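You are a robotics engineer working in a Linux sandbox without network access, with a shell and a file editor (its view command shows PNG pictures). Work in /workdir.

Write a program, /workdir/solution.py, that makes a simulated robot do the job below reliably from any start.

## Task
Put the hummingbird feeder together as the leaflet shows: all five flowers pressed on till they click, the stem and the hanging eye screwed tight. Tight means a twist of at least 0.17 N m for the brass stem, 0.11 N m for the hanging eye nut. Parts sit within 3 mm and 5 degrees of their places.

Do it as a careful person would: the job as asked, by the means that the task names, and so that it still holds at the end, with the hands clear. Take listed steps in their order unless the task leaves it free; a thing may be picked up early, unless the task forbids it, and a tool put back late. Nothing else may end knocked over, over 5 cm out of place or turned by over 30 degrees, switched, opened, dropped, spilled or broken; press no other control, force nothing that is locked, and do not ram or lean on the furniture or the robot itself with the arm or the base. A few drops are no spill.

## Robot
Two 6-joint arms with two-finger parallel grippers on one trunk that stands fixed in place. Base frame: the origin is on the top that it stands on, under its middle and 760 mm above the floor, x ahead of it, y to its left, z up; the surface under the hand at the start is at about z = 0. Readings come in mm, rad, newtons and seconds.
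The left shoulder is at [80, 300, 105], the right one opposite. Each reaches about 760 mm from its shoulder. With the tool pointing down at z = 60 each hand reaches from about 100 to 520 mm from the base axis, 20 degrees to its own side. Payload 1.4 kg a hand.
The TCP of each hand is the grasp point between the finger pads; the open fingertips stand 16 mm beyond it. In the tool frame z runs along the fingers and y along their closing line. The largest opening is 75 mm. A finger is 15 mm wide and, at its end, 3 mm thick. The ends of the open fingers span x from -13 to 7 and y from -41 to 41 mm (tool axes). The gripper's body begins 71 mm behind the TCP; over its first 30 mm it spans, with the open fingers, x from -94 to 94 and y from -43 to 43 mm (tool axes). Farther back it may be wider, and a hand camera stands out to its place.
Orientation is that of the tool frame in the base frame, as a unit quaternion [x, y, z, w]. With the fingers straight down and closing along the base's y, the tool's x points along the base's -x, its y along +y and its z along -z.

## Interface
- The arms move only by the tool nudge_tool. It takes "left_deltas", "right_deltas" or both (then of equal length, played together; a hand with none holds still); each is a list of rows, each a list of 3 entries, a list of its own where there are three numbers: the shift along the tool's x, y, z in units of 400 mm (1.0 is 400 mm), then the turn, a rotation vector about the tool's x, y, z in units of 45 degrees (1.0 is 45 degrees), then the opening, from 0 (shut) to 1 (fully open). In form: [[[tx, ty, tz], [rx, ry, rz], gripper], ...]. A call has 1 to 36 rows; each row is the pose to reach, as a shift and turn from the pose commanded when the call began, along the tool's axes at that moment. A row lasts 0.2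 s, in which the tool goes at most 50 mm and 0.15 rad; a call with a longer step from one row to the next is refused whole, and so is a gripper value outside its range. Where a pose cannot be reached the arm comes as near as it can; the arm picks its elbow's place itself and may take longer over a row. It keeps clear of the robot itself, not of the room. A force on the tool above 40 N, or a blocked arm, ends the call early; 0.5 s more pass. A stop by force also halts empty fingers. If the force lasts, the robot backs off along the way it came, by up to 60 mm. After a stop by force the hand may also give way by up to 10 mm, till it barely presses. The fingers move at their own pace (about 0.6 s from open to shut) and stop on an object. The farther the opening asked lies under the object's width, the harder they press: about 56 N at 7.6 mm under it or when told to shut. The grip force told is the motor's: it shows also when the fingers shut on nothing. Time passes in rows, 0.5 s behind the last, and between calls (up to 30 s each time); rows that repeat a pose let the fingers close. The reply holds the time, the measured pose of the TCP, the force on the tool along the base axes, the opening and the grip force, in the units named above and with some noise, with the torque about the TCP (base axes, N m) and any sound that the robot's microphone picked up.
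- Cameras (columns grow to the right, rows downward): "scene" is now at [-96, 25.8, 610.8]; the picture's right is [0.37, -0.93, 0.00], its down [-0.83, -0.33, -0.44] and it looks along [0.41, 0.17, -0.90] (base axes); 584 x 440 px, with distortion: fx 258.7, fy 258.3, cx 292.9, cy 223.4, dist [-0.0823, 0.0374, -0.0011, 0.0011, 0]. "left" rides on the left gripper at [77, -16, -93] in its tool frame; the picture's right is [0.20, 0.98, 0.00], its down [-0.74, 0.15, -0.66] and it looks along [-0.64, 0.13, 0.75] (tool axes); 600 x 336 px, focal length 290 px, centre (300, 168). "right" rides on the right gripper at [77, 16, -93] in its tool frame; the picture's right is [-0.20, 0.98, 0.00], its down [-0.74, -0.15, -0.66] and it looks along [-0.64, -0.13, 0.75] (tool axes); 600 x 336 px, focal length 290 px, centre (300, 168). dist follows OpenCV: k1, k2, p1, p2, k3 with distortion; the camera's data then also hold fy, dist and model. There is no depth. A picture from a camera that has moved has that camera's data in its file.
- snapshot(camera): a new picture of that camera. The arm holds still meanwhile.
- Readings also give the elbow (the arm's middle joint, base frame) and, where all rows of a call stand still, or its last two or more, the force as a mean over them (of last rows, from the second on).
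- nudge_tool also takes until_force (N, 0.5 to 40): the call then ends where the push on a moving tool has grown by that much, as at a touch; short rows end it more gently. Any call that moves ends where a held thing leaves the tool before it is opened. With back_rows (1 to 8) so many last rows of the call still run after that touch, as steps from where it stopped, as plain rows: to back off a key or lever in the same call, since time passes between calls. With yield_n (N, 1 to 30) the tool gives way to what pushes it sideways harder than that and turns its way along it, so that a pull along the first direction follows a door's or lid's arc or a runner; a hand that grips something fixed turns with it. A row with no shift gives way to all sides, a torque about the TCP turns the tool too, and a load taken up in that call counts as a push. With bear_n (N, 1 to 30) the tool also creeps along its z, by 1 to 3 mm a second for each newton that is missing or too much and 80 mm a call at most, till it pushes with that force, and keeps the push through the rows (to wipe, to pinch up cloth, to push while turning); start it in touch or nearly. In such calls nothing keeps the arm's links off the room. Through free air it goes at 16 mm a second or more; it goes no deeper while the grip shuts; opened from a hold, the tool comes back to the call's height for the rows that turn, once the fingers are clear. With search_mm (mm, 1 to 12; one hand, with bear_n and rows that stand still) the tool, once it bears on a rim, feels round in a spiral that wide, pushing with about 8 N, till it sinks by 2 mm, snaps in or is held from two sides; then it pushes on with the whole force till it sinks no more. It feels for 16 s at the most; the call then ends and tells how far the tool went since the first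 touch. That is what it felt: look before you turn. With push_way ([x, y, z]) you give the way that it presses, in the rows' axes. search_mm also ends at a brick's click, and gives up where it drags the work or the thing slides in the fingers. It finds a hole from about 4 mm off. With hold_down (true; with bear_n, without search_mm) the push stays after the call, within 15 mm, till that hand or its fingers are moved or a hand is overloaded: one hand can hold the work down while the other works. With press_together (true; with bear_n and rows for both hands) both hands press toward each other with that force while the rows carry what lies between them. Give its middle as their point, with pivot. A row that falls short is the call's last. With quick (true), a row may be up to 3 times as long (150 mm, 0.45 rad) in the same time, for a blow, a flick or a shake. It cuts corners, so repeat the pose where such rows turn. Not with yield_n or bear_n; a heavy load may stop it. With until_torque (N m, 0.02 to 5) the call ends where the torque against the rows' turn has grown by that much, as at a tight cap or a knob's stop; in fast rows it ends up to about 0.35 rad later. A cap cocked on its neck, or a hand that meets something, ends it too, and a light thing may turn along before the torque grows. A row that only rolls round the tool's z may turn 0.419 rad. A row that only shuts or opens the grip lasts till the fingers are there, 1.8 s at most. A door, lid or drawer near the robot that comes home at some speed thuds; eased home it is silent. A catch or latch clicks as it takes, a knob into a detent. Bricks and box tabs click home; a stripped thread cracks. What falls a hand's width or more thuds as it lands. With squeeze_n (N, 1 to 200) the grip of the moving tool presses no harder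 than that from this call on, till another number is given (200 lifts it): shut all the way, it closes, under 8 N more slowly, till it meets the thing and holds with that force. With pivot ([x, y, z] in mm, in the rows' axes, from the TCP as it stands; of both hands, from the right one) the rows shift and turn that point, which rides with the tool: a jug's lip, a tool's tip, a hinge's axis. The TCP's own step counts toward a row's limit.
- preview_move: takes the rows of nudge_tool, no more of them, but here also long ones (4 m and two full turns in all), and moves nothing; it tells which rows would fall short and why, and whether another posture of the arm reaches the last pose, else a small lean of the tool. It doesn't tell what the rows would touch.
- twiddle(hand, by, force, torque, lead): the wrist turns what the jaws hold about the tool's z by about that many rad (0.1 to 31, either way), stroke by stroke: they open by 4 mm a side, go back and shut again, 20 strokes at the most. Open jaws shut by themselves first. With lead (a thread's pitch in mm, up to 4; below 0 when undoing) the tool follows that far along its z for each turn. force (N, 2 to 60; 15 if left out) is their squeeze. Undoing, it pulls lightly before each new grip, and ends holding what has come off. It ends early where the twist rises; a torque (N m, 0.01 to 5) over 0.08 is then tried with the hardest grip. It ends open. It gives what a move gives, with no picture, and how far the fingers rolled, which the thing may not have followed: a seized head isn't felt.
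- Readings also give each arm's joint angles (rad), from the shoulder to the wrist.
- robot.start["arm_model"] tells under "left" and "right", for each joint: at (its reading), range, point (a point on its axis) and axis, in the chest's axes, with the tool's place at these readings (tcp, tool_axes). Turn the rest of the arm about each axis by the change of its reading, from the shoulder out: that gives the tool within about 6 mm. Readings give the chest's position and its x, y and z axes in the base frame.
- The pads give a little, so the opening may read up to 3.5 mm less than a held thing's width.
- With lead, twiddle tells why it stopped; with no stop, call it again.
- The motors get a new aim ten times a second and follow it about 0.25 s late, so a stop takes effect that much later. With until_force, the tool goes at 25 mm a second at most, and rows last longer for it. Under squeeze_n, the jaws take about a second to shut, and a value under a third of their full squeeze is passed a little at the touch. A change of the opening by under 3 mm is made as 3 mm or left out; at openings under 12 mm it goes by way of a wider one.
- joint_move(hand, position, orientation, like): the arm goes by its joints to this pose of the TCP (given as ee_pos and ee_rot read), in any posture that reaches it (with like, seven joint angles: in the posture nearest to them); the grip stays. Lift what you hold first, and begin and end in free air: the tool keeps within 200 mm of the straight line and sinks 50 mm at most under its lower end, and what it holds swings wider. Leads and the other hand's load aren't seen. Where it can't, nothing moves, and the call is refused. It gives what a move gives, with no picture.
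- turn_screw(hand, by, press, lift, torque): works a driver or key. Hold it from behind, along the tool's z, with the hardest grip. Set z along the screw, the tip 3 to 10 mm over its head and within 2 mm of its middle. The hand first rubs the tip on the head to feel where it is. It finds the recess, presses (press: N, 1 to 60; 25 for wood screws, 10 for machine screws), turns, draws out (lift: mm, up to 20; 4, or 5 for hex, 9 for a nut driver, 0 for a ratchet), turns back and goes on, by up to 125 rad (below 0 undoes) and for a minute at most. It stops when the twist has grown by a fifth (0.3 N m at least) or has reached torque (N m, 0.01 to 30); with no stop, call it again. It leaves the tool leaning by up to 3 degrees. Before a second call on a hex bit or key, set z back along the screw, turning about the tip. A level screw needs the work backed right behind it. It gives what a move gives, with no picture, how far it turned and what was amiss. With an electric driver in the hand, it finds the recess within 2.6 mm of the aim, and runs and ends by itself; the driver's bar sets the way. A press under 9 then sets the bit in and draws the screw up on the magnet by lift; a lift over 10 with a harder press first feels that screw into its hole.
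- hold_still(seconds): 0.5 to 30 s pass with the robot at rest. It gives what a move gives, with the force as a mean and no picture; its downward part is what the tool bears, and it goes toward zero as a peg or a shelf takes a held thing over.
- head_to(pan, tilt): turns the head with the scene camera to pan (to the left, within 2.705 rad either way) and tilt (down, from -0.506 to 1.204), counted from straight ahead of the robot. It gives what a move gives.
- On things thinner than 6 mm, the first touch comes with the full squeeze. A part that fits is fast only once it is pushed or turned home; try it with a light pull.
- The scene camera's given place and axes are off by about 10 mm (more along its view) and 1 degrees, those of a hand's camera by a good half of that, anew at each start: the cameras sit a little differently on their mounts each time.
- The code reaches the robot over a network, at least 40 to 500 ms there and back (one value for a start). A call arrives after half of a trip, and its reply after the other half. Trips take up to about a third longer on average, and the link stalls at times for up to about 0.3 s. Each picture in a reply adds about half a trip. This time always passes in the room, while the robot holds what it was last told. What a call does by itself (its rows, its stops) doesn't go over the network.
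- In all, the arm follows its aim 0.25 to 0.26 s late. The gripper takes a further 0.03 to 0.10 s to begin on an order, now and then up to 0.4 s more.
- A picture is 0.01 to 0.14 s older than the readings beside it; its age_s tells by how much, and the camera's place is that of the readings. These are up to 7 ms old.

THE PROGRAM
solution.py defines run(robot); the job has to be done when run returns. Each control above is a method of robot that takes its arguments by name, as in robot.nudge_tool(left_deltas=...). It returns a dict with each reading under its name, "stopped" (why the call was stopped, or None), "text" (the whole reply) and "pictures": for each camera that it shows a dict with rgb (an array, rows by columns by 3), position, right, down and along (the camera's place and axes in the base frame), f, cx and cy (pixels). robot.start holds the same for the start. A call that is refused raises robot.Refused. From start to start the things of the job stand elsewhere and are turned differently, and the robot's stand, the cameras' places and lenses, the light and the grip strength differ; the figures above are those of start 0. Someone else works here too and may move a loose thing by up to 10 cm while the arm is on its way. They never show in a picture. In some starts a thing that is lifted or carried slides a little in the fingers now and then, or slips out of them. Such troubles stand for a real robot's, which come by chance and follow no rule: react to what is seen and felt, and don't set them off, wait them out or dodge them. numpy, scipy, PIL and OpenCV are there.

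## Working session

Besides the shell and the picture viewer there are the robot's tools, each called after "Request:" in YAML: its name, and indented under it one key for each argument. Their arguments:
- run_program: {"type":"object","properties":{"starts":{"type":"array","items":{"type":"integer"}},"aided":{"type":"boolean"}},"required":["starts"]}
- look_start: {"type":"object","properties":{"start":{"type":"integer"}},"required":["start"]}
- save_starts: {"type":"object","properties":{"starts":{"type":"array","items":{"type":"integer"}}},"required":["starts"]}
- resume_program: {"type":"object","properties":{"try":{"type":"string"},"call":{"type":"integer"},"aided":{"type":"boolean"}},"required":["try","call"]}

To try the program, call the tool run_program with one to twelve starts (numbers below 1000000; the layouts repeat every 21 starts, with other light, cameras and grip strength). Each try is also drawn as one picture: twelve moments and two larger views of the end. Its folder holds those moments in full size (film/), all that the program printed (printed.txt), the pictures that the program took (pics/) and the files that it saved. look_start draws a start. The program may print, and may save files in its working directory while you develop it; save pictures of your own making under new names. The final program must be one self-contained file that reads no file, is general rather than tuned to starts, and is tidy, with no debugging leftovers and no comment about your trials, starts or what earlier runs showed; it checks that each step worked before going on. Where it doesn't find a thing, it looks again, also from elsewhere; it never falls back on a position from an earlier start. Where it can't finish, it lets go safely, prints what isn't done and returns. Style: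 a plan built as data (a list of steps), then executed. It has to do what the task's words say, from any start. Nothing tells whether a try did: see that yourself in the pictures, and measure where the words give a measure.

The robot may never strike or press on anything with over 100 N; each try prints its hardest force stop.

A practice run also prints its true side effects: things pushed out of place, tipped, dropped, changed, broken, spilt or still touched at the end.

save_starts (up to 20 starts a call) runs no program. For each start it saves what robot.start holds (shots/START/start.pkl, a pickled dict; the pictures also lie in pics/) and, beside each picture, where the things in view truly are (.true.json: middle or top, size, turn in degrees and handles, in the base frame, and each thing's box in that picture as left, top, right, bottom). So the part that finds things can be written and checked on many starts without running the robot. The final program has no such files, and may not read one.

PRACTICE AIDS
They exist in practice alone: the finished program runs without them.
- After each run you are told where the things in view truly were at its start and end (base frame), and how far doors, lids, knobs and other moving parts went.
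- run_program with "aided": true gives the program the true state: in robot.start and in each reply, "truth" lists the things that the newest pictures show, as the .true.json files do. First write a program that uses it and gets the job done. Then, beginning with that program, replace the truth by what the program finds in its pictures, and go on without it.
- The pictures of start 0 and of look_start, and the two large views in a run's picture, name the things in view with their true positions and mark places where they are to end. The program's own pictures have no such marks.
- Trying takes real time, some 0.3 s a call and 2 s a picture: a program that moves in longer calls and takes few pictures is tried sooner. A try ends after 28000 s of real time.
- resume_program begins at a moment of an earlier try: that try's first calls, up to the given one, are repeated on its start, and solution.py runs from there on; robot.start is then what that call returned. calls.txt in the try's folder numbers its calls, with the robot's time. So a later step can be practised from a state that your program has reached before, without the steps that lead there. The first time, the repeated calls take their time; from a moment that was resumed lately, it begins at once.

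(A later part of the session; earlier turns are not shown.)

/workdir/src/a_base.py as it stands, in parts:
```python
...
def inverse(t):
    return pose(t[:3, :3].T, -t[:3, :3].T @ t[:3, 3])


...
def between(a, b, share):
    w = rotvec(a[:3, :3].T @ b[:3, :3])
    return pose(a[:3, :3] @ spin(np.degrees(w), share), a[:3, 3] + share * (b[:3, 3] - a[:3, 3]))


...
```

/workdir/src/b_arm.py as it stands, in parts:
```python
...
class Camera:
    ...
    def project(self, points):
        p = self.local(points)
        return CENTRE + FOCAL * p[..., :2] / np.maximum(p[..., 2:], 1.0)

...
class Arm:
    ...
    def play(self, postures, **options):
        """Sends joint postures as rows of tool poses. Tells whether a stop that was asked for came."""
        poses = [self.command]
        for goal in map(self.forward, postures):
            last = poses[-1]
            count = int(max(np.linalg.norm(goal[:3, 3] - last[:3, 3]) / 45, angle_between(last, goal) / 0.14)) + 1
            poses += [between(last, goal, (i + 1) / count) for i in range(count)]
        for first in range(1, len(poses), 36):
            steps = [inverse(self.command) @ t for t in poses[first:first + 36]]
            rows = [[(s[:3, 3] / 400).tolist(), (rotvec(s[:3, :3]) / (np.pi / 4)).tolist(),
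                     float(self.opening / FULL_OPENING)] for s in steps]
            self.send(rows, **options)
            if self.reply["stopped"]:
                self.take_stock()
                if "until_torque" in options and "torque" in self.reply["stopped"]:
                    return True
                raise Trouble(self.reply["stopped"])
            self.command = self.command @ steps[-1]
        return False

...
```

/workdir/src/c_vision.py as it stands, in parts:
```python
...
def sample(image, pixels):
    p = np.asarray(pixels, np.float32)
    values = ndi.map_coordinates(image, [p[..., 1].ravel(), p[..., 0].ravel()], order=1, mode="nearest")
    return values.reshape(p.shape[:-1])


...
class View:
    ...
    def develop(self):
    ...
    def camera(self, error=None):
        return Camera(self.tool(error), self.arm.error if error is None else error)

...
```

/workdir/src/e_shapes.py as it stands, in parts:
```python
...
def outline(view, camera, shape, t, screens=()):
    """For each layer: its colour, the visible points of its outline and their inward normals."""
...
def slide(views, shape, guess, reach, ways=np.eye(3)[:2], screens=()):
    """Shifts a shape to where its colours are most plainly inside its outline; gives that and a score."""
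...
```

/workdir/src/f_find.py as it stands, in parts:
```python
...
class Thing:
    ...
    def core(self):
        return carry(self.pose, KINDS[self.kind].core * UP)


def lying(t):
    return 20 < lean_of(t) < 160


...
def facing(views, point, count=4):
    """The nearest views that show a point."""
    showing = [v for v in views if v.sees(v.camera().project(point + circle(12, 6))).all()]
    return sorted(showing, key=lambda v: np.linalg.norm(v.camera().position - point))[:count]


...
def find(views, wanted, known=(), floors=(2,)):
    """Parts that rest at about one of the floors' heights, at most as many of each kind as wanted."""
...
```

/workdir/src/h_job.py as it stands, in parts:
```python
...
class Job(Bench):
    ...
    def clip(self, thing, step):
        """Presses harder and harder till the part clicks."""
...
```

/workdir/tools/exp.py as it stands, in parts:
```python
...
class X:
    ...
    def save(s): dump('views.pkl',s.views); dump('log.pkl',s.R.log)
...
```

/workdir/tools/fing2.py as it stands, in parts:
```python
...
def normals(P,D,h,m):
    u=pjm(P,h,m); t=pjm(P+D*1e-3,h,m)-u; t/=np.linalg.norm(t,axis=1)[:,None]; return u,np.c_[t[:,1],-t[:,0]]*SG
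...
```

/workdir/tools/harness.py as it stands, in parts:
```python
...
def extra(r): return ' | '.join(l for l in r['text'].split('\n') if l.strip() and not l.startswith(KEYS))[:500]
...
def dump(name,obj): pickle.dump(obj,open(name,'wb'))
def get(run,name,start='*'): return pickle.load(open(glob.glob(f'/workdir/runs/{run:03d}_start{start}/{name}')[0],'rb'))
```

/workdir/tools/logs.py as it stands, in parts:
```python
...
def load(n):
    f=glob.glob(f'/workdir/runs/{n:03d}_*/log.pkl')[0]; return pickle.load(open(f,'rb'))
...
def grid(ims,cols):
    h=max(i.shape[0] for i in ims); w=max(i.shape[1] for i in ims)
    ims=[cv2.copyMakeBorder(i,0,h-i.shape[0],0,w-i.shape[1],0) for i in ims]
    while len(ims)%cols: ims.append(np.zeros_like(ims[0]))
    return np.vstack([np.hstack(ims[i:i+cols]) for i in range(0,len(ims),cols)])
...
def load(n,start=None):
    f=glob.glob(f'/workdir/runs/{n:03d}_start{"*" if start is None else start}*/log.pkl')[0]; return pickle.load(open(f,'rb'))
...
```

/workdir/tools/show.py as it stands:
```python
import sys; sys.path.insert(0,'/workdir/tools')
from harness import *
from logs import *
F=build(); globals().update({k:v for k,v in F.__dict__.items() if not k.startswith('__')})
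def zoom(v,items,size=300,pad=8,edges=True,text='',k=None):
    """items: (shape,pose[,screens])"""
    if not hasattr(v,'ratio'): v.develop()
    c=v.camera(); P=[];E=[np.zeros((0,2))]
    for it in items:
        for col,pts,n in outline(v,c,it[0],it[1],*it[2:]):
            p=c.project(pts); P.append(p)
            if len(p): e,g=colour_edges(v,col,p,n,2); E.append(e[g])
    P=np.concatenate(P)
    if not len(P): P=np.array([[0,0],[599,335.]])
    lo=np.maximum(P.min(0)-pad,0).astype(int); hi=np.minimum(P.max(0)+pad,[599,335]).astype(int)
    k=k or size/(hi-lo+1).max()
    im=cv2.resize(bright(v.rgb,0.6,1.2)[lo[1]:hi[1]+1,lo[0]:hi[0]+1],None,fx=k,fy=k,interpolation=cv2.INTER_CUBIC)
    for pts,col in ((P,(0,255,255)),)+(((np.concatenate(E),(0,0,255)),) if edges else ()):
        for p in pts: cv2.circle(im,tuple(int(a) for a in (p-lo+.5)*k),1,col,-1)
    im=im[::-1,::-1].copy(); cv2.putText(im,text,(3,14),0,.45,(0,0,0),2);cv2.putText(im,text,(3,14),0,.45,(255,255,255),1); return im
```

Request:
run_program:
  starts: [7]
  aided: true

```text
start 7: the program ran to its end; ended at 575 s after 286 calls; force stops 0; side effects: none; picture: runs/029_start7/film.png
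truly, at the start (base frame, mm): feeder basin middle [344.0, -86.0, 35.0], turned -89.0 degrees; feeder cover middle [321.0, 417.0, 15.0], turned -97.0 degrees; ant moat cup middle [400.0, 237.0, 18.0], turned -90.0 degrees; yellow flower port middle [268.0, 262.0, 13.0], turned 0.0 degrees; yellow flower port middle [268.0, 201.0, 13.0], turned 0.0 degrees; yellow flower port middle [268.0, 140.0, 13.0], turned 0.0 degrees; yellow flower port middle [328.0, 262.0, 13.0], turned 0.0 degrees; yellow flower port middle [328.0, 201.0, 13.0], turned 0.0 degrees; brass stem middle [400.0, 142.0, 53.0], turned 0.0 degrees; hanging eye nut middle [330.0, 140.0, 24.0], turned 0.0 degrees; cup of rice middle [340.0, -330.0, 26.0], turned 0.0 degrees; tray of feeder parts middle [340.0, 202.0, 8.0], turned -90.0 degrees; cream jug middle [500.0, -420.0, 73.0], turned -160.0 degrees; hummingbird feeder leaflet middle [589.0, 190.0, 133.0], turned -97.0 degrees; walnut middle [298.0, -459.0, 23.0], turned -150.0 degrees; walnut middle [334.0, -480.0, 23.0], turned 90.0 degrees
truly, at the end (base frame, mm): feeder cover middle [185.0, -21.0, 43.0], turned -156.0 degrees; ant moat cup middle [400.0, 237.0, 18.0], turned -90.0 degrees; yellow flower port middle [235.0, -15.0, 49.0], turned -70.0 degrees; yellow flower port middle [140.0, 4.0, 49.0], turned -69.0 degrees; yellow flower port middle [147.0, -56.0, 49.0], turned -10.0 degrees; yellow flower port middle [195.0, 29.0, 49.0], turned -68.0 degrees; yellow flower port middle [206.0, -68.0, 49.0], turned -68.0 degrees; brass stem middle [185.0, -22.0, 111.0], turned -61.0 degrees; hanging eye nut middle [330.0, 140.0, 24.0], turned 0.0 degrees; cup of rice middle [340.0, -330.0, 26.0], turned 0.0 degrees; cream jug middle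 [500.0, -420.0, 73.0], turned -160.0 degrees; walnut middle [298.0, -459.0, 23.0], turned -150.0 degrees; walnut middle [334.0, -480.0, 23.0], turned 90.0 degrees; nut bowl middle [310.0, -480.0, 21.0], turned 0.0 degrees; juice glass middle [592.0, -120.0, 54.0], turned -90.0 degrees; tray of feeder parts middle [340.0, 202.0, 8.0], turned -90.0 degrees
Trouble while trying to screw the brass stem tight: row 1 steps farther than a row can; nothing moved
Trouble while trying to screw the brass stem tight: row 1 steps farther than a row can; nothing moved
Trouble while trying to screw the brass stem tight: row 1 steps farther than a row can; nothing moved
Trouble while trying to screw the brass stem tight: row 1 steps farther than a row can; nothing moved
Trouble while trying to screw the brass stem tight: row 1 steps farther than a row can; nothing moved
Not done: screw the brass stem tight; slide the ant moat cup onto the stem; screw the hanging eye tight
real 1116 s
```

```bash
cd /workdir; cut -c1-200 runs/029_start7/dev.txt | head -150
```

```text
[33] survey cup[402, 242, 4]l0; stem[403, 147, 4]l0; nut[333, 144, 4]l0; basin[347, -83, 1]l0; flower[330, 206, 4]l0; flower[269, 267, 4]l0; flower[330, 267, 4]l0; cover[322, 423, 0]l0; flower[270, 20
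[35]   fit pick basin s0.84 [348.2 -81.6   1. ] lean 0.0 yaw 0 marks  | basin[344, -86, 35]t0y-89
[40] picked basin az 5 w 23.2 grip [-2.  -0.   8.8]
[48]   fit sight_feeder basin s0.76 [187.5 -20.3   0. ] lean 0.0 yaw -20 marks  | basin[186, -22, 35]t0y-114
[48]   fit inspect basin s0.76 [187.5 -20.3   0. ] lean 0.0 yaw -20 marks  | basin[186, -22, 35]t0y-114
[48] DONE stand the basin within reach t 128.9 real 152 basin[186, -22, 35]t0y-114 basin[186, -22, 35]t0y-114
[50]   fit pick cover s0.69 [320.8 423.1   0. ] lean 0.0 yaw -6 marks d3d2d1d0 | cover[321, 417, 15]t0y-97
[55] picked cover az -32 w 27.4 grip [-2.6 -0.   8.3]
[58]   fit sight_held cover s0.65 [293.3  24.   78.3] lean 0.7 yaw -68 marks d2d3d1d0d4 | cover[291, 19, 92]t2y-158
[58]   held grip [-3.1 -0.   7.8] axis [-0.2  -0.01 -0.98]
[58]   fit sight_feeder basin s0.71 [187.1 -20.2   0. ] lean 0.0 yaw -20 marks  | basin[186, -22, 35]t0y-114
[61]   fit sight_held cover s0.65 [185.5 -19.   72.5] lean 0.4 yaw -66 marks d2d1d3d0 | cover[184, -23, 85]t1y-156
[61]   held grip [-2.6 -0.   9.3] axis [-0.2  -0.   -0.98]
[65]   home miss [-0.01  1.26 -0.83] bias [-0.39  0.63] calls 4
[68] lower cover True height 29.7 (entry 69.0 rest 28.0) off [0. 0.] F [0.6, -1.4, 6.0]
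[69]   fit sight_held cover s0.64 [185.7 -16.9  30. ] lean 1.0 yaw -66 marks d2d1d3d0 | cover[185, -20, 43]t0y-156
[69]   held grip [-2.6  0.   8.5] axis [-0.18  0.01 -0.98]
[69]   fit sight_feeder basin s0.00 [187.1 -20.2   0. ] lean 0.0 yaw -20 marks  | basin[185, -21, 35]t0y-114
[69] SEATED cover [-3.61 -0.1   1.97]
[74]   fit sight_feeder feeder s0.79 [185.2 -18.    2.8] lean 0.9 yaw -66 marks d2d1d3d0 | basin[185, -21, 35]t0y-114
[74]   fit inspect cover s0.57 [185.2 -17.2  30.8] lean 0.0 yaw -66 marks d2d1d3d0 | cover[185, -20, 43]t0y-156
[74] DONE lay the cover on the basin t 174.1 real 229 cover[185, -20, 43]t0y-156 basin[185, -21, 35]t0y-114
[76]   fit pick flower s0.80 [329.5 206.5   4. ] lean 0.0 yaw 61 marks e0 | 
[81] picked flower az 20 w 31.2 grip [0.1 0.  8.6]
[83]   fit sight_held flower s0.97 [206.3 -63.9  81.6] lean 2.8 yaw -10 marks e0 | 
[83]   held grip [0.7 0.1 7.5] axis [-0.17  0.   -0.99]
[83]   fit sight_feeder feeder s0.87 [185.6 -17.6   3.5] lean 0.7 yaw -65 marks d1d0 | basin[185, -21, 35]t0y-114
[85]   fit sight_held flower s0.85 [206.  -61.5  57.1] lean 0.3 yaw -10 marks e0 | 
[85]   held grip [0.8 0.1 7.6] axis [-0.16  0.01 -0.99]
[85]   fit sight_feeder feeder s0.67 [187.1 -17.4   2.6] lean 0.8 yaw -66 marks d1d4 | basin[185, -21, 35]t0y-114
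[87]   home miss [ 0.17  0.16 -0.91] bias [-0.62  0.7 ] calls 2
[90] lower flower True height 42.2 (entry 48.5 rest 41.0) off [0. 0.] F [0.5, -3.9, 6.3]
[91]   fit sight_held flower s0.98 [208.  -62.8  44.8] lean 0.2 yaw -10 marks e0 | 
[91]   held grip [0.8 0.1 7.5] axis [-0.16  0.01 -0.99]
[91]   fit sight_feeder feeder s0.51 [189.7 -17.9  -1.5] lean 0.9 yaw -65 marks d1 | basin[185, -21, 35]t0y-114
[91] SEATED flower [-2.15 -2.16  4.93]
[95]    text heard: snap
[95] fast flower push 20 F [-0.9, 1.2, 19.1]
[100]   fit sight_feeder feeder s0.71 [186.8 -18.    3.2] lean 1.3 yaw -66 marks d1d4e0 | basin[185, -21, 35]t0y-114
[100]   fit inspect flower s0.67 [208.  -63.3  44.2] lean 0.0 yaw -8 marks e0 | 
[100] DONE press flower 1 on till it clicks t 215.0 real 305 port[268, 262, 13]t0y0 port[268, 201, 13]t0y0 port[268, 140, 13]t0y0 port[328, 262, 13]t0y0 port[205, -67, 49]t0y-68 basin[185, -21, 35]t0y
[102]   fit pick flower s0.95 [269.1 266.8   4. ] lean 0.0 yaw 60 marks e0 | 
[107] picked flower az 10 w 31.2 grip [-2.  0.  6.]
[109]   fit sight_held flower s0.95 [236.9  -9.9  79.1] lean 2.7 yaw -10 marks e0 | 
[109]   held grip [-1.   0.1  4.7] axis [-0.16  0.01 -0.99]
[109]   fit sight_feeder feeder s0.71 [186.  -17.7   2.6] lean 1.4 yaw -66 marks d1e0 | basin[185, -21, 35]t0y-114
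[111]   fit sight_held flower s0.80 [236.8 -10.5  55.3] lean 0.2 yaw -10 marks e0 | 
[111]   held grip [-1.1  0.2  4.9] axis [-0.15  0.01 -0.99]
[111]   fit sight_feeder feeder s0.65 [186.2 -17.8   2.6] lean 1.3 yaw -66 marks e0 | basin[185, -21, 35]t0y-114
[115]   home miss [-0.44 -0.51  1.91] bias [-0.2  1.3] calls 4
[118] lower flower True height 42.2 (entry 48.5 rest 41.0) off [0. 0.] F [-0.2, 0.2, 4.3]
[119]   fit sight_held flower s0.80 [237.3  -9.6  43.9] lean 0.5 yaw -11 marks e0 | 
[119]   held grip [-1.1  0.2  4.9] axis [-0.15  0.01 -0.99]
[119]   fit sight_feeder feeder s0.80 [187.1 -17.5   1.8] lean 1.1 yaw -66 marks  | basin[185, -21, 35]t0y-114
[119] SEATED flower [-1.94 -0.3   1.79]
[123]    text heard: snap
[123] fast flower push 20 F [-2.5, 3.1, 18.3]
[128]   fit sight_feeder feeder s0.64 [187.6 -17.9   2.3] lean 1.1 yaw -65 marks e1 | basin[185, -21, 35]t0y-114
[128]   fit inspect flower s0.46 [238.3 -10.5  42.1] lean 0.0 yaw -10 marks e0 | 
[128] DONE press flower 2 on till it clicks t 258.6 real 398 port[235, -15, 49]t0y-70 port[268, 201, 13]t0y0 port[268, 140, 13]t0y0 port[328, 262, 13]t0y0 port[206, -67, 49]t0y-68 basin[185, -21, 35]t
[130]   fit pick flower s0.90 [329.2 267.5   4. ] lean 0.0 yaw -0 marks e0 | 
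[135] picked flower az 7 w 31.2 grip [-1.  -0.   8.6]
[137]   fit sight_held flower s0.53 [196.1  35.2  78.2] lean 3.4 yaw -68 marks e0 | 
[137]   held grip [0.3 0.1 7.4] axis [-0.15  0.   -0.99]
[137]   fit sight_feeder feeder s0.79 [186.6 -17.9   2.3] lean 1.1 yaw -65 marks d2 | basin[185, -21, 35]t0y-114
[139]   fit sight_held flower s0.74 [196.7  34.3  54.8] lean 0.3 yaw -68 marks e0 | 
[139]   held grip [0.1 0.  7.6] axis [-0.15  0.   -0.99]
[139]   fit sight_feeder feeder s0.79 [186.3 -17.8   2.8] lean 1.0 yaw -65 marks e1 | basin[185, -21, 35]t0y-114
[142]   home miss [-0.14 -0.24  0.13] bias [-0.1   0.19] calls 3
[145] lower flower True height 42.2 (entry 48.5 rest 41.0) off [0. 0.] F [0.3, 0.3, 5.8]
[146]   fit sight_held flower s0.85 [195.2  33.8  43.8] lean 0.1 yaw -69 marks e0 | 
[146]   held grip [0.1 0.  7.5] axis [-0.15  0.   -0.99]
[146]   fit sight_feeder feeder s0.77 [185.3 -17.7   2. ] lean 0.8 yaw -65 marks  | basin[185, -21, 35]t0y-114
[146] SEATED flower [-0.89  0.12  1.45]
[150]    text heard: snap
[150] fast flower push 20 F [0.5, -0.5, 20.2]
[155]   fit sight_feeder feeder s0.63 [187.1 -18.1   2.2] lean 1.1 yaw -65 marks d3e2e1e0 | basin[185, -21, 35]t0y-114
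[155]   fit inspect flower s0.32 [197.2  33.   41.2] lean 0.0 yaw -68 marks e0 | 
[157]   fit sight_feeder feeder s0.67 [185.7 -18.3   2.5] lean 0.6 yaw -65 marks e2e1e0 | basin[185, -21, 35]t0y-114
[157]   fit inspect flower s0.43 [195.7  32.3  42. ] lean 0.0 yaw -68 marks e0 | 
[157] DONE press flower 3 on till it clicks t 304.1 real 490 port[235, -15, 49]t0y-70 port[268, 201, 13]t0y0 port[268, 140, 13]t0y0 port[195, 29, 49]t0y-67 port[206, -67, 49]t0y-68 basin[185, -21, 35]
[159]   fit pick flower s0.89 [269.3 205.6   4. ] lean 0.0 yaw 1 marks e0 | 
[164] picked flower az 25 w 31.2 grip [-1.7  0.   8.1]
[166]   fit sight_held flower s0.67 [139.9   8.1  78.1] lean 3.0 yaw -70 marks e0 | 
[166]   held grip [-0.9  0.2  7.1] axis [-0.15  0.   -0.99]
[166]   fit sight_feeder feeder s0.68 [186.2 -18.4   2.1] lean 0.9 yaw -65 marks d3e2e1 | basin[185, -21, 35]t0y-114
[168]   fit sight_held flower s0.72 [140.6   8.1  56. ] lean 0.3 yaw -69 marks e0 | 
[168]   held grip [-0.5  0.1  6.5] axis [-0.15  0.   -0.99]
[168]   fit sight_feeder feeder s0.67 [186.7 -17.7   2.3] lean 1.0 yaw -65 marks e2e1 | basin[185, -21, 35]t0y-114
[169]   home miss [ 0.29 -0.32  0.71] bias [0. 0.] calls 1
[172] lower flower True height 42.6 (entry 48.5 rest 41.0) off [0. 0.] F [-1.3, -1.5, 6.9]
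[173]   fit sight_held flower s0.75 [142.7   8.   44.1] lean 0.5 yaw -70 marks e0 | 
[173]   held grip [-0.8  0.2  6.9] axis [-0.14  0.01 -0.99]
[173]   fit sight_feeder feeder s0.68 [187.2 -17.8   1.9] lean 0.9 yaw -65 marks e2e1 | basin[185, -21, 35]t0y-114
[173] SEATED flower [-0.63  0.14  1.26]
[175]    text heard: snap
[175] fast flower push 12 F [-0.1, -1.4, 15.0]
[180]   fit sight_feeder feeder s0.52 [186.4 -17.8   2.6] lean 1.5 yaw -65 marks e1e2e0 | basin[185, -21, 35]t0y-114
[180]   fit inspect flower s0.65 [142.2   7.4  42.9] lean 0.0 yaw -67 marks  | 
[180] DONE press flower 4 on till it clicks t 342.6 real 568 port[235, -15, 49]t0y-69 port[140, 4, 49]t0y-69 port[268, 140, 13]t0y0 port[194, 29, 49]t0y-67 port[206, -67, 49]t0y-67 basin[185, -21, 35]
[182]   fit pick flower s0.74 [269.9 145.    4. ] lean 0.0 yaw 1 marks e0 | 
[187] picked flower az -23 w 31.2 grip [-0.7  0.   9.4]
[189]   fit sight_held flower s0.78 [150.5 -52.   78.5] lean 3.2 yaw -10 marks e0 | 
[189]   held grip [-0.9  0.2  8.2] axis [-0.15  0.   -0.99]
[189]   fit sight_feeder feeder s0.62 [185.3 -18.2   3. ] lean 0.9 yaw -65 marks d4e1e0 | basin[185, -21, 35]t0y-114
[191]   fit sight_held flower s0.72 [147.8 -50.8  58.6] lean 1.3 yaw -11 marks e0 | 
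[191]   held grip [-0.6  0.1  7.8] axis [-0.15  0.03 -0.99]
[191]   fit sight_feeder feeder s0.63 [185.9 -18.1   3.1] lean 1.0 yaw -65 marks e2e1 | basin[185, -21, 35]t0y-114
[192]   home miss [0.15 0.35 1.05] bias [0. 0.] calls 1
[195] lower flower True height 42.2 (entry 48.5 rest 41.0) off [0. 0.] F [0.5, 1.6, 5.0]
[196]   fit sight_held flower s0.78 [147.7 -51.5  45.9] lean 1.2 yaw -13 marks e0 | 
[196]   held grip [-0.2  0.2  7.3] axis [-0.13  0.04 -0.99]
[196]   fit sight_feeder feeder s0.57 [185.3 -17.9   2.4] lean 0.9 yaw -65 marks e1e3e2 | basin[185, -21, 35]t0y-114
[196] SEATED flower [-0.87 -0.54  1.68]
[199]    text heard: snap
[199] fast flower push 16 F [-0.5, -0.1, 16.7]
[204]   fit sight_feeder feeder s0.50 [186.7 -17.1   2.5] lean 0.8 yaw -65 marks e0e1e4 | basin[185, -21, 35]t0y-114
[204]   fit inspect flower s0.43 [149.9 -51.2  43.1] lean 0.0 yaw -8 marks e0 | 
[204] DONE press flower 5 on till it clicks t 382.5 real 644 port[236, -15, 49]t0y-69 port[140, 4, 49]t0y-69 port[147, -55, 49]t0y-9 port[195, 29, 49]t0y-67 port[206, -67, 49]t0y-68 basin[185, -21, 35
[206]   fit pick stem s0.90 [402.5 147.5   4. ] lean 0.0 yaw 0 marks  | stem[400, 142, 53]t0y0
[211] picked stem az 0 w 20.5 grip [ 0.9 -0.   9.3]
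[213]   fit sight_held stem s0.68 [186.8 -16.2  76.9] lean 0.7 yaw 6 marks  | stem[184, -20, 123]t1y6
[213]   held grip [0.4 0.  8.4] axis [-0.19  0.01 -0.98]
[213]   fit sight_feeder feeder s0.60 [186.4 -18.4   3.1] lean 0.6 yaw -65 marks e2e0 | basin[185, -21, 35]t0y-114
[216]   home miss [0.2  0.   1.39] bias [ 0.56 -0.43] calls 3
[218] lower stem False height 68.8 (entry 69.0 rest 65.0) off [0. 0.] F [-1.8, -0.5, 3.0]
[219]   fit sight_held stem s0.70 [186.  -16.4  71.2] lean 0.6 yaw 6 marks  | stem[183, -20, 118]t0y6
[219]   held grip [ 0.3 -0.   8.6] axis [-0.19  0.01 -0.98]
[219]   fit sight_feeder feeder s0.55 [187.3 -17.8   2.3] lean 0.5 yaw -65 marks e2e0e1 | basin[185, -21, 35]t0y-114
[219] MISSED stem [-1.91  0.32  3.93]
[222]   fit sight_held stem s0.69 [186.  -16.3  77.6] lean 0.2 yaw 6 marks  | stem[183, -20, 124]t1y6
[222]   held grip [0.4 0.  8.5] axis [-0.19  0.01 -0.98]
[222]   fit sight_feeder feeder s0.53 [186.9 -18.2   3. ] lean 0.5 yaw -65 marks e2e0e1 | basin[185, -21, 35]t0y-114
[226]   home miss [-0.21  0.39  0.17] bias [ 0.75 -0.36] calls 4
[228] lower stem False height 68.8 (entry 69.0 rest 65.0) off [0. 0.] F [-0.2, -3.4, 6.7]
[229]   fit sight_held stem s0.69 [186.6 -17.5  71.5] lean 0.5 yaw 6 marks  | stem[183, -21, 118]t0y6
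[229]   held grip [0.4 0.  8.5] axis [-0.19  0.01 -0.98]
[229]   fit sight_feeder feeder s0.55 [187.2 -17.8   2.5] lean 0.7 yaw -65 marks e2e1e0 | basin[185, -21, 35]t0y-114
[229] MISSED stem [-0.88 -0.65  3.96]
[232]   fit sight_held stem s0.69 [186.2 -17.5  76.9] lean 0.2 yaw 6 marks  | stem[183, -21, 123]t1y6
[232]   held grip [0.4 0.  8.5] axis [-0.19  0.   -0.98]
[232]   fit sight_feeder feeder s0.57 [186.7 -18.5   3.1] lean 0.5 yaw -65 marks e2e0e1 | basin[185, -21, 35]t0y-114
[234]   home miss [-0.29  0.26 -0.84] bias [ 0.16 -0.52] calls 2
[237] lower stem True height 65.7 (entry 69.0 rest 65.0) off [ 1.52 -0.5 ] F [-0.2, -1.2, 2.7]
[238]   fit sight_held stem s0.66 [188.7 -18.1  68.5] lean 0.8 yaw 6 marks  | stem[185, -21, 115]t0y6
[238]   held grip [ 0.5 -0.   8.3] axis [-0.18  0.01 -0.98]
[238]   fit sight_feeder feeder s0.57 [187.3 -18.    3. ] lean 0.5 yaw -65 marks e2e0e1 | basin[185, -21, 35]t0y-114
[238] SEATED stem [ 1.09 -0.15  0.52]
[245]   regrip w 20.9 miss [ 0.5 -0.7  3.3] before: twist 0.06 az -100
[253]   regrip w 20.5 miss [ 0.8 -0.6  3.9] before: twist 0.10 az -100
```

```bash
cd /workdir; cut -c1-200 runs/029_start7/dev.txt | tail -n +151; python - <<'EOF'
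import sys; sys.path.insert(0,'/workdir/tools')
from harness import *
L=get(29,'log.pkl')
for e in L[-12:]:
    k=e['kw']; r=e['r']
    print(e['n'],e['name'],len(k.get('left_deltas',[])),np.array(k['left_deltas'][0][0])*400 if 'left_deltas' in k else '',np.array(k['left_deltas'][0][1])*45 if 'left_deltas' in k else '',{a:b for a,b in k.items() if a!='left_deltas'},r.get('stopped'),extra(r)[:150])
EOF
```

```text
[261]   regrip w 20.5 miss [ 1.  -0.7  3.7] before: twist 0.06 az -100
[269]   regrip w 20.5 miss [ 1.1 -0.9  2.8] before: twist 0.07 az -100
[276]   regrip w 20.5 miss [ 1.  -0.7  2.9] before: twist 0.06 az -100
269 nudge_tool 3 [0 0 0] [0 0 0] {'squeeze_n': 200} None 
270 nudge_tool 5 [-0.01  1.17  4.29] [-0.76 -0.32  0.14] {} None 
271 nudge_tool 36 [-2.27  1.56  0.95] [ 1.48 -0.49  5.61] {'until_torque': 0.12} None 
272 nudge_tool 5 [ 0.02  0.22 -0.01] [0.93 0.01 4.88] {'until_torque': 0.12} None 
273 nudge_tool 5 [-0.45  0.94 -4.1 ] [-0.74  0.18  0.15] {} None 
274 nudge_tool 3 [0 0 0] [0 0 0] {} None 
275 nudge_tool 35 [ 0.12 -0.17  0.29] [0.01 0.   0.03] {} None 
276 nudge_tool 3 [0 0 0] [0 0 0] {'squeeze_n': 200} None 
277 nudge_tool 5 [0.3  1.63 4.58] [-0.76 -0.32  0.14] {} None 
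278 nudge_tool 36 [-1.87  0.35 -2.79] [ 1.48 -0.49  5.61] {'until_torque': 0.12} None 
279 nudge_tool 5 [-0.09  7.61  2.73] [0.93 0.01 4.88] {'until_torque': 0.12} None 
286 nudge_tool 3 [0 0 0] [0 0 0] {} None 
```

```bash
cd /workdir; python - <<'EOF'
s=open('src/b_arm.py').read()
s=s.replace('''            poses += [between(last, goal, (i + 1) / count) for i in range(count)]
''','''            poses += [between(last, goal, i / count) for i in range(1, count)] + [goal]
''').replace('''            steps = [inverse(self.command) @ t for t in poses[first:first + 36]]
''','''            batch = poses[first:first + 36]
            steps = [inverse(self.command) @ t for t in batch]
''').replace("self.command = self.command @ steps[-1]","self.command = batch[-1]")
open('src/b_arm.py','w').write(s)
EOF
cat >> tools/show.py <<'EOF'
def fitshape(f): return f['shape'] or SHAPES[f['name']]
def byn(V,n): return next(v for v in V if v.n==n)
def showfits(v,sel=None,**k):
    v.arm.error=v.error
    return zoom(v,[(fitshape(f),f['pose'],f['k'].get('screens',())) for f in v.fits if sel is None or sel(f)],text=f"{v.n} "+' '.join('%.2f'%f['support'] for f in v.fits),**k)
EOF
cat > /tmp/t8.py <<'EOF'
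import sys; sys.path.insert(0,'/workdir/tools')
from show import *
V=get(29,'views.pkl')
save('a.png',grid([showfits(byn(V,n),lambda f:f['why']!='inspect',size=900) for n in (74,85,204,222)],2))
EOF
python /tmp/t8.py
```

```text
(no output)
```

View /workdir/view/a.png

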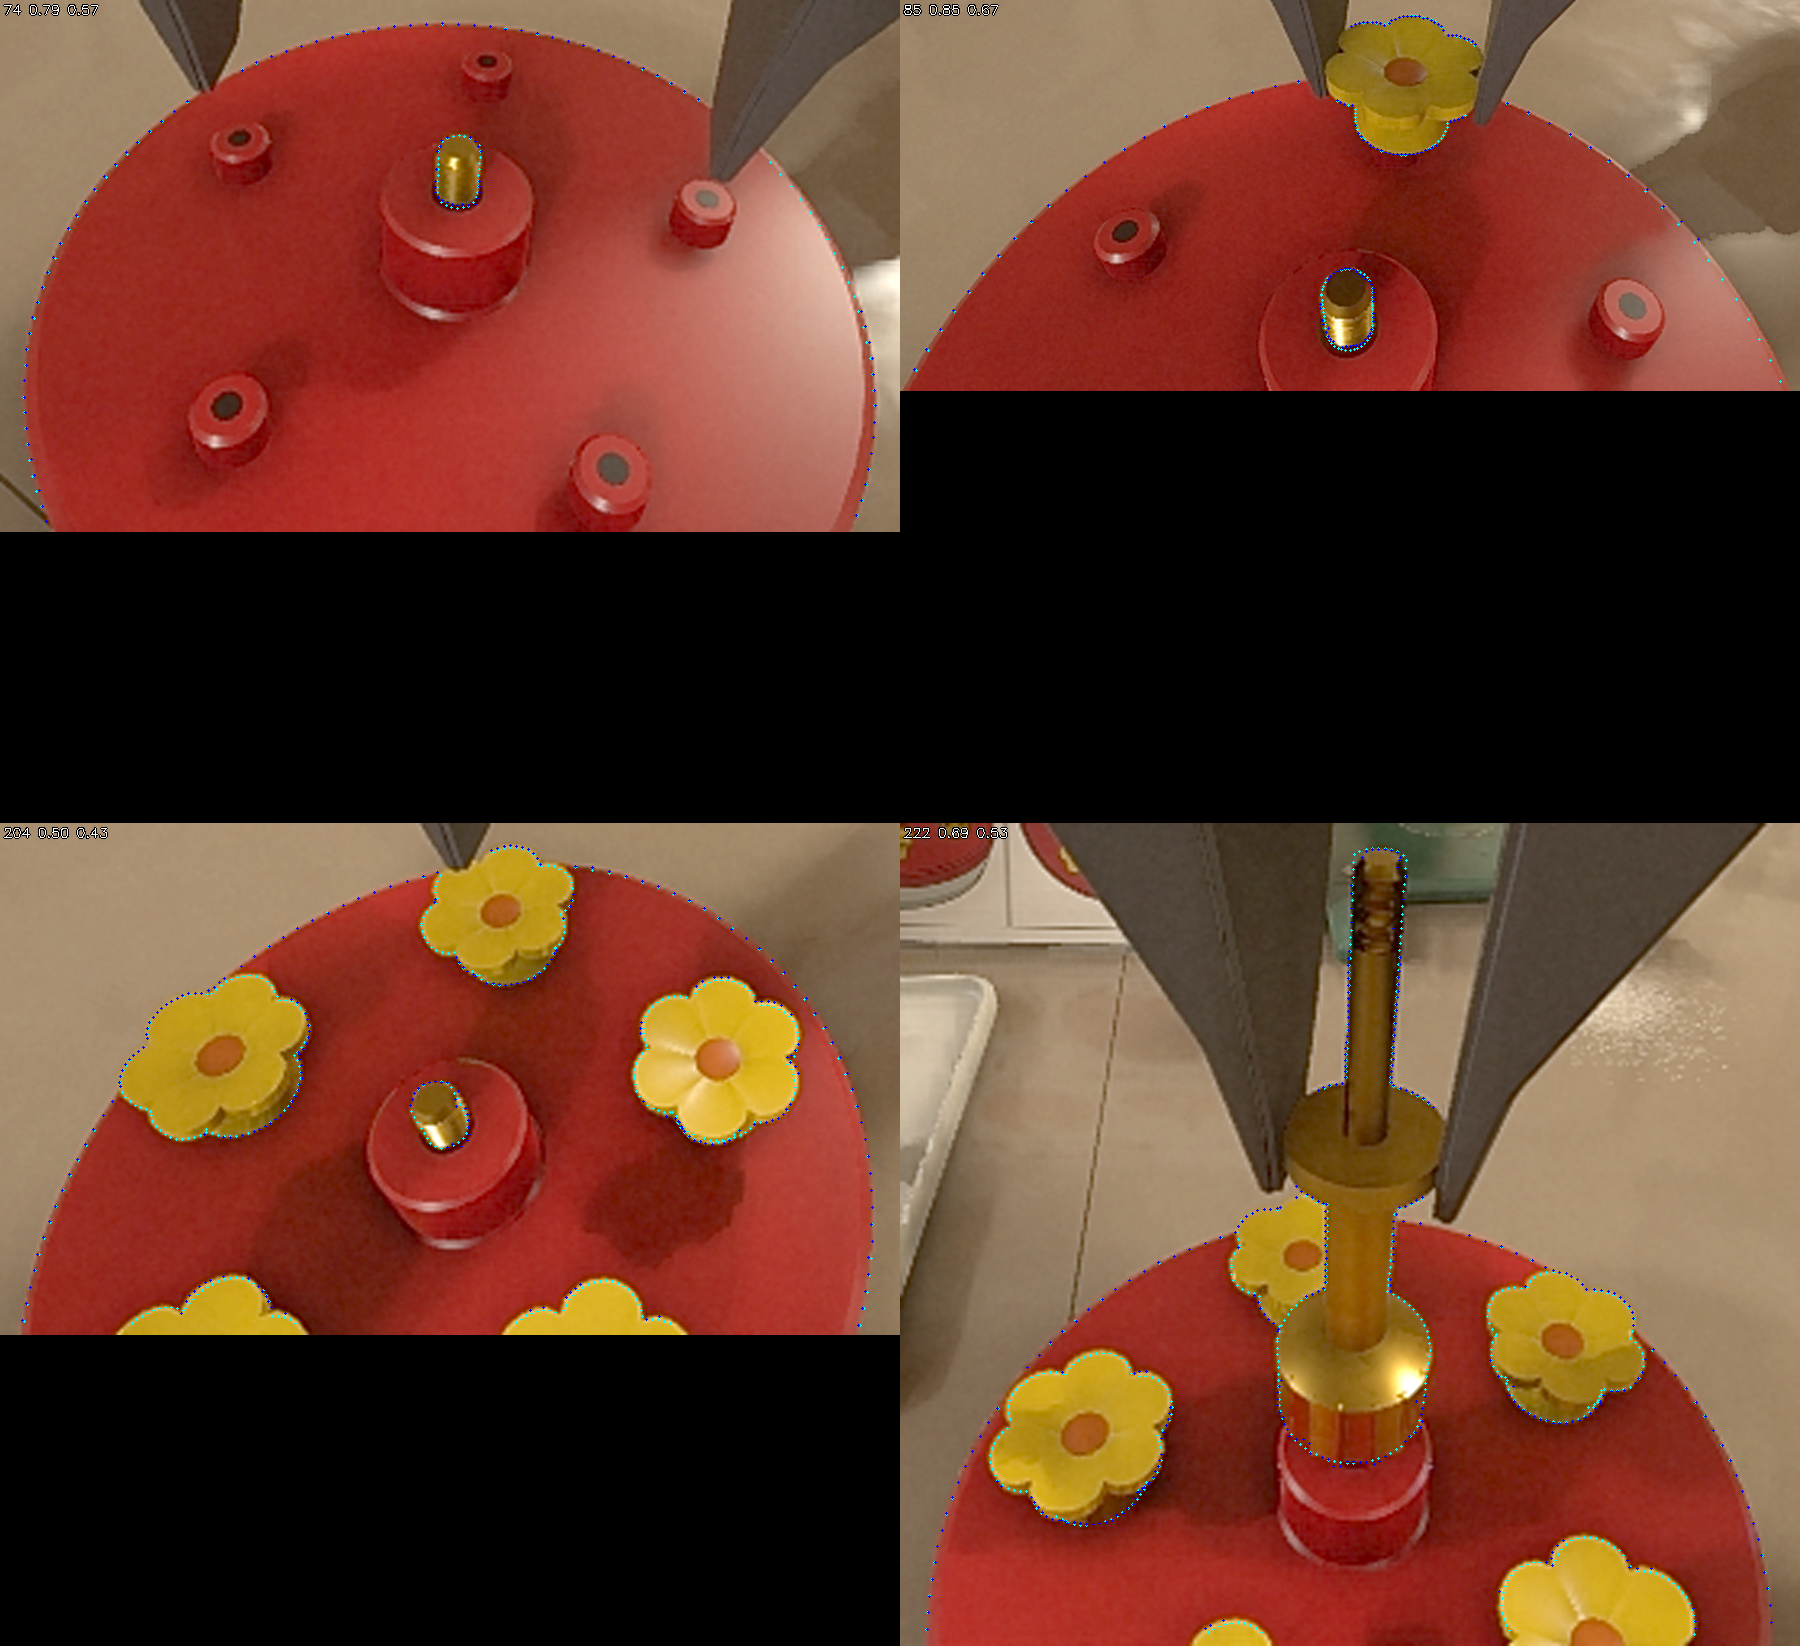

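```bash
cd /workdir; cat > /tmp/t9.py <<'EOF'
import sys; sys.path.insert(0,'/workdir/tools')
from show import *
import collections,os
def make(gap,full,power,need):
    def colour_edges(view, colour, pixels, normals, reach):
        t = np.arange(-reach - 3, reach + 3.01, 0.5)
        line = pixels[:, None] + normals[:, None] * t[None, :, None]
        rgb = np.stack([sample(channel, line) for channel in view.channels], -1)
        tint = sample(view.tint[colour], line)
        k=int(gap*2); n=len(t)
        gate=np.clip((tint[:,4+k:n-4+k]-tint[:,4-k:n-4-k])/full,0,1)
        slope = np.linalg.norm(rgb[:, 5:-3] - rgb[:, 3:-5], axis=2)
        i=np.arange(len(pixels)); best=(slope*gate**power).argmax(1); j=np.clip(best,2,slope.shape[1]-3)
        w=slope[i[:,None],j[:,None]+np.arange(-2,3)]**4+1e-9
        at=t[4+j]+0.5*(w@np.arange(-2,3))/w.sum(1)
        return pixels+normals*at[:,None], (np.abs(best-j)<2)&(gate[i,j]*full>need)&(tint[i,j+4+k]>0.3)
    return colour_edges
V=get(29,'views.pkl'); cases=[]
for v in V:
    if v.fits: v.arm.error=v.error; v.develop()
    for f in v.fits:
        if f['why']!='inspect' and f['support']>0: cases.append((f['name']+' near',v,fitshape(f),f['t'],f['a'],f['k']))
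if not os.path.exists('/tmp/far.pkl'):
    far=[]
    for d in sorted(glob.glob('/workdir/runs/02[78]_*'))[::2]:
        arm,W,T=pickle.load(open(d+'/views.pkl','rb'))
        for v in W: v.develop()
        for t in find(W[:14],{k:v.count for k,v in KINDS.items()}):
            for v in facing(W,t.core(),2):
                far.append((t.kind+' far',v,SHAPES[t.kind],slide([v],SHAPES[t.kind],t.pose,5)[0],([5,5,5,0,0,20*bool(SHAPES[t.kind].period or lying(t.pose))],),{}))
        for v in W:
            for k in ('ratio','tint','channels','mask','solid','hidden'): v.__dict__.pop(k,None)
    dump('/tmp/far.pkl',far)
far=pickle.load(open('/tmp/far.pkl','rb'))
for c in far:
    if not hasattr(c[1],'tint'): c[1].develop()
cases+=far
for name,fn in [('old',F.colour_edges)]+[(str(p),make(*p)) for p in ((2,0.35,2,0.12),(1.5,0.3,2,0.1),(2,0.3,1,0.12),(1.5,0.45,2,0.1))]:
    F.colour_edges=fn; res=collections.defaultdict(list)
    for key,v,shape,t,a,k in cases:
        f=fit(v,shape,t,*a,**k); c=v.camera(); R=[]
        for col,pts,n in outline(v,c,shape,f.pose,k.get('screens',())):
            e,g=fn(v,col,c.project(pts),n,2); R+=list(((e-c.project(pts))*n).sum(1)[g])
        res[key].append((f.support,np.median(np.abs(R))))
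    print(name,' '.join(f'{k}:{np.mean(r,0)[0]:.2f}/{np.mean(r,0)[1]:.2f}' for k,r in sorted(res.items())))
EOF
time python /tmp/t9.py
```

```text
old basin far:0.81/0.38 basin near:0.77/0.53 cover far:0.87/0.43 cover near:0.66/0.55 cup far:0.82/0.31 feeder near:0.65/0.28 flower far:0.86/0.18 flower near:0.81/0.19 nut far:0.82/0.31 stem far:0.91/0.31 stem near:0.71/0.28
(2, 0.35, 2, 0.12) basin far:0.81/0.40 basin near:0.77/0.65 cover far:0.88/0.48 cover near:0.67/0.62 cup far:0.82/0.39 feeder near:0.87/0.39 flower far:0.94/0.27 flower near:0.96/0.24 nut far:0.85/0.33 stem far:0.88/0.35 stem near:0.72/0.35
(1.5, 0.3, 2, 0.1) basin far:0.80/0.40 basin near:0.77/0.63 cover far:0.88/0.48 cover near:0.67/0.63 cup far:0.80/0.41 feeder near:0.87/0.41 flower far:0.95/0.27 flower near:0.96/0.24 nut far:0.82/0.35 stem far:0.89/0.35 stem near:0.73/0.35
(2, 0.3, 1, 0.12) basin far:0.80/0.40 basin near:0.77/0.66 cover far:0.89/0.48 cover near:0.68/0.62 cup far:0.82/0.36 feeder near:0.86/0.39 flower far:0.94/0.27 flower near:0.95/0.24 nut far:0.79/0.35 stem far:0.86/0.35 stem near:0.71/0.34
(1.5, 0.45, 2, 0.1) basin far:0.80/0.40 basin near:0.78/0.61 cover far:0.88/0.48 cover near:0.66/0.63 cup far:0.84/0.40 feeder near:0.87/0.39 flower far:0.96/0.26 flower near:0.96/0.24 nut far:0.85/0.35 stem far:0.90/0.34 stem near:0.73/0.34
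real	0m42.850s
user	0m42.358s
sys	0m0.560s
```

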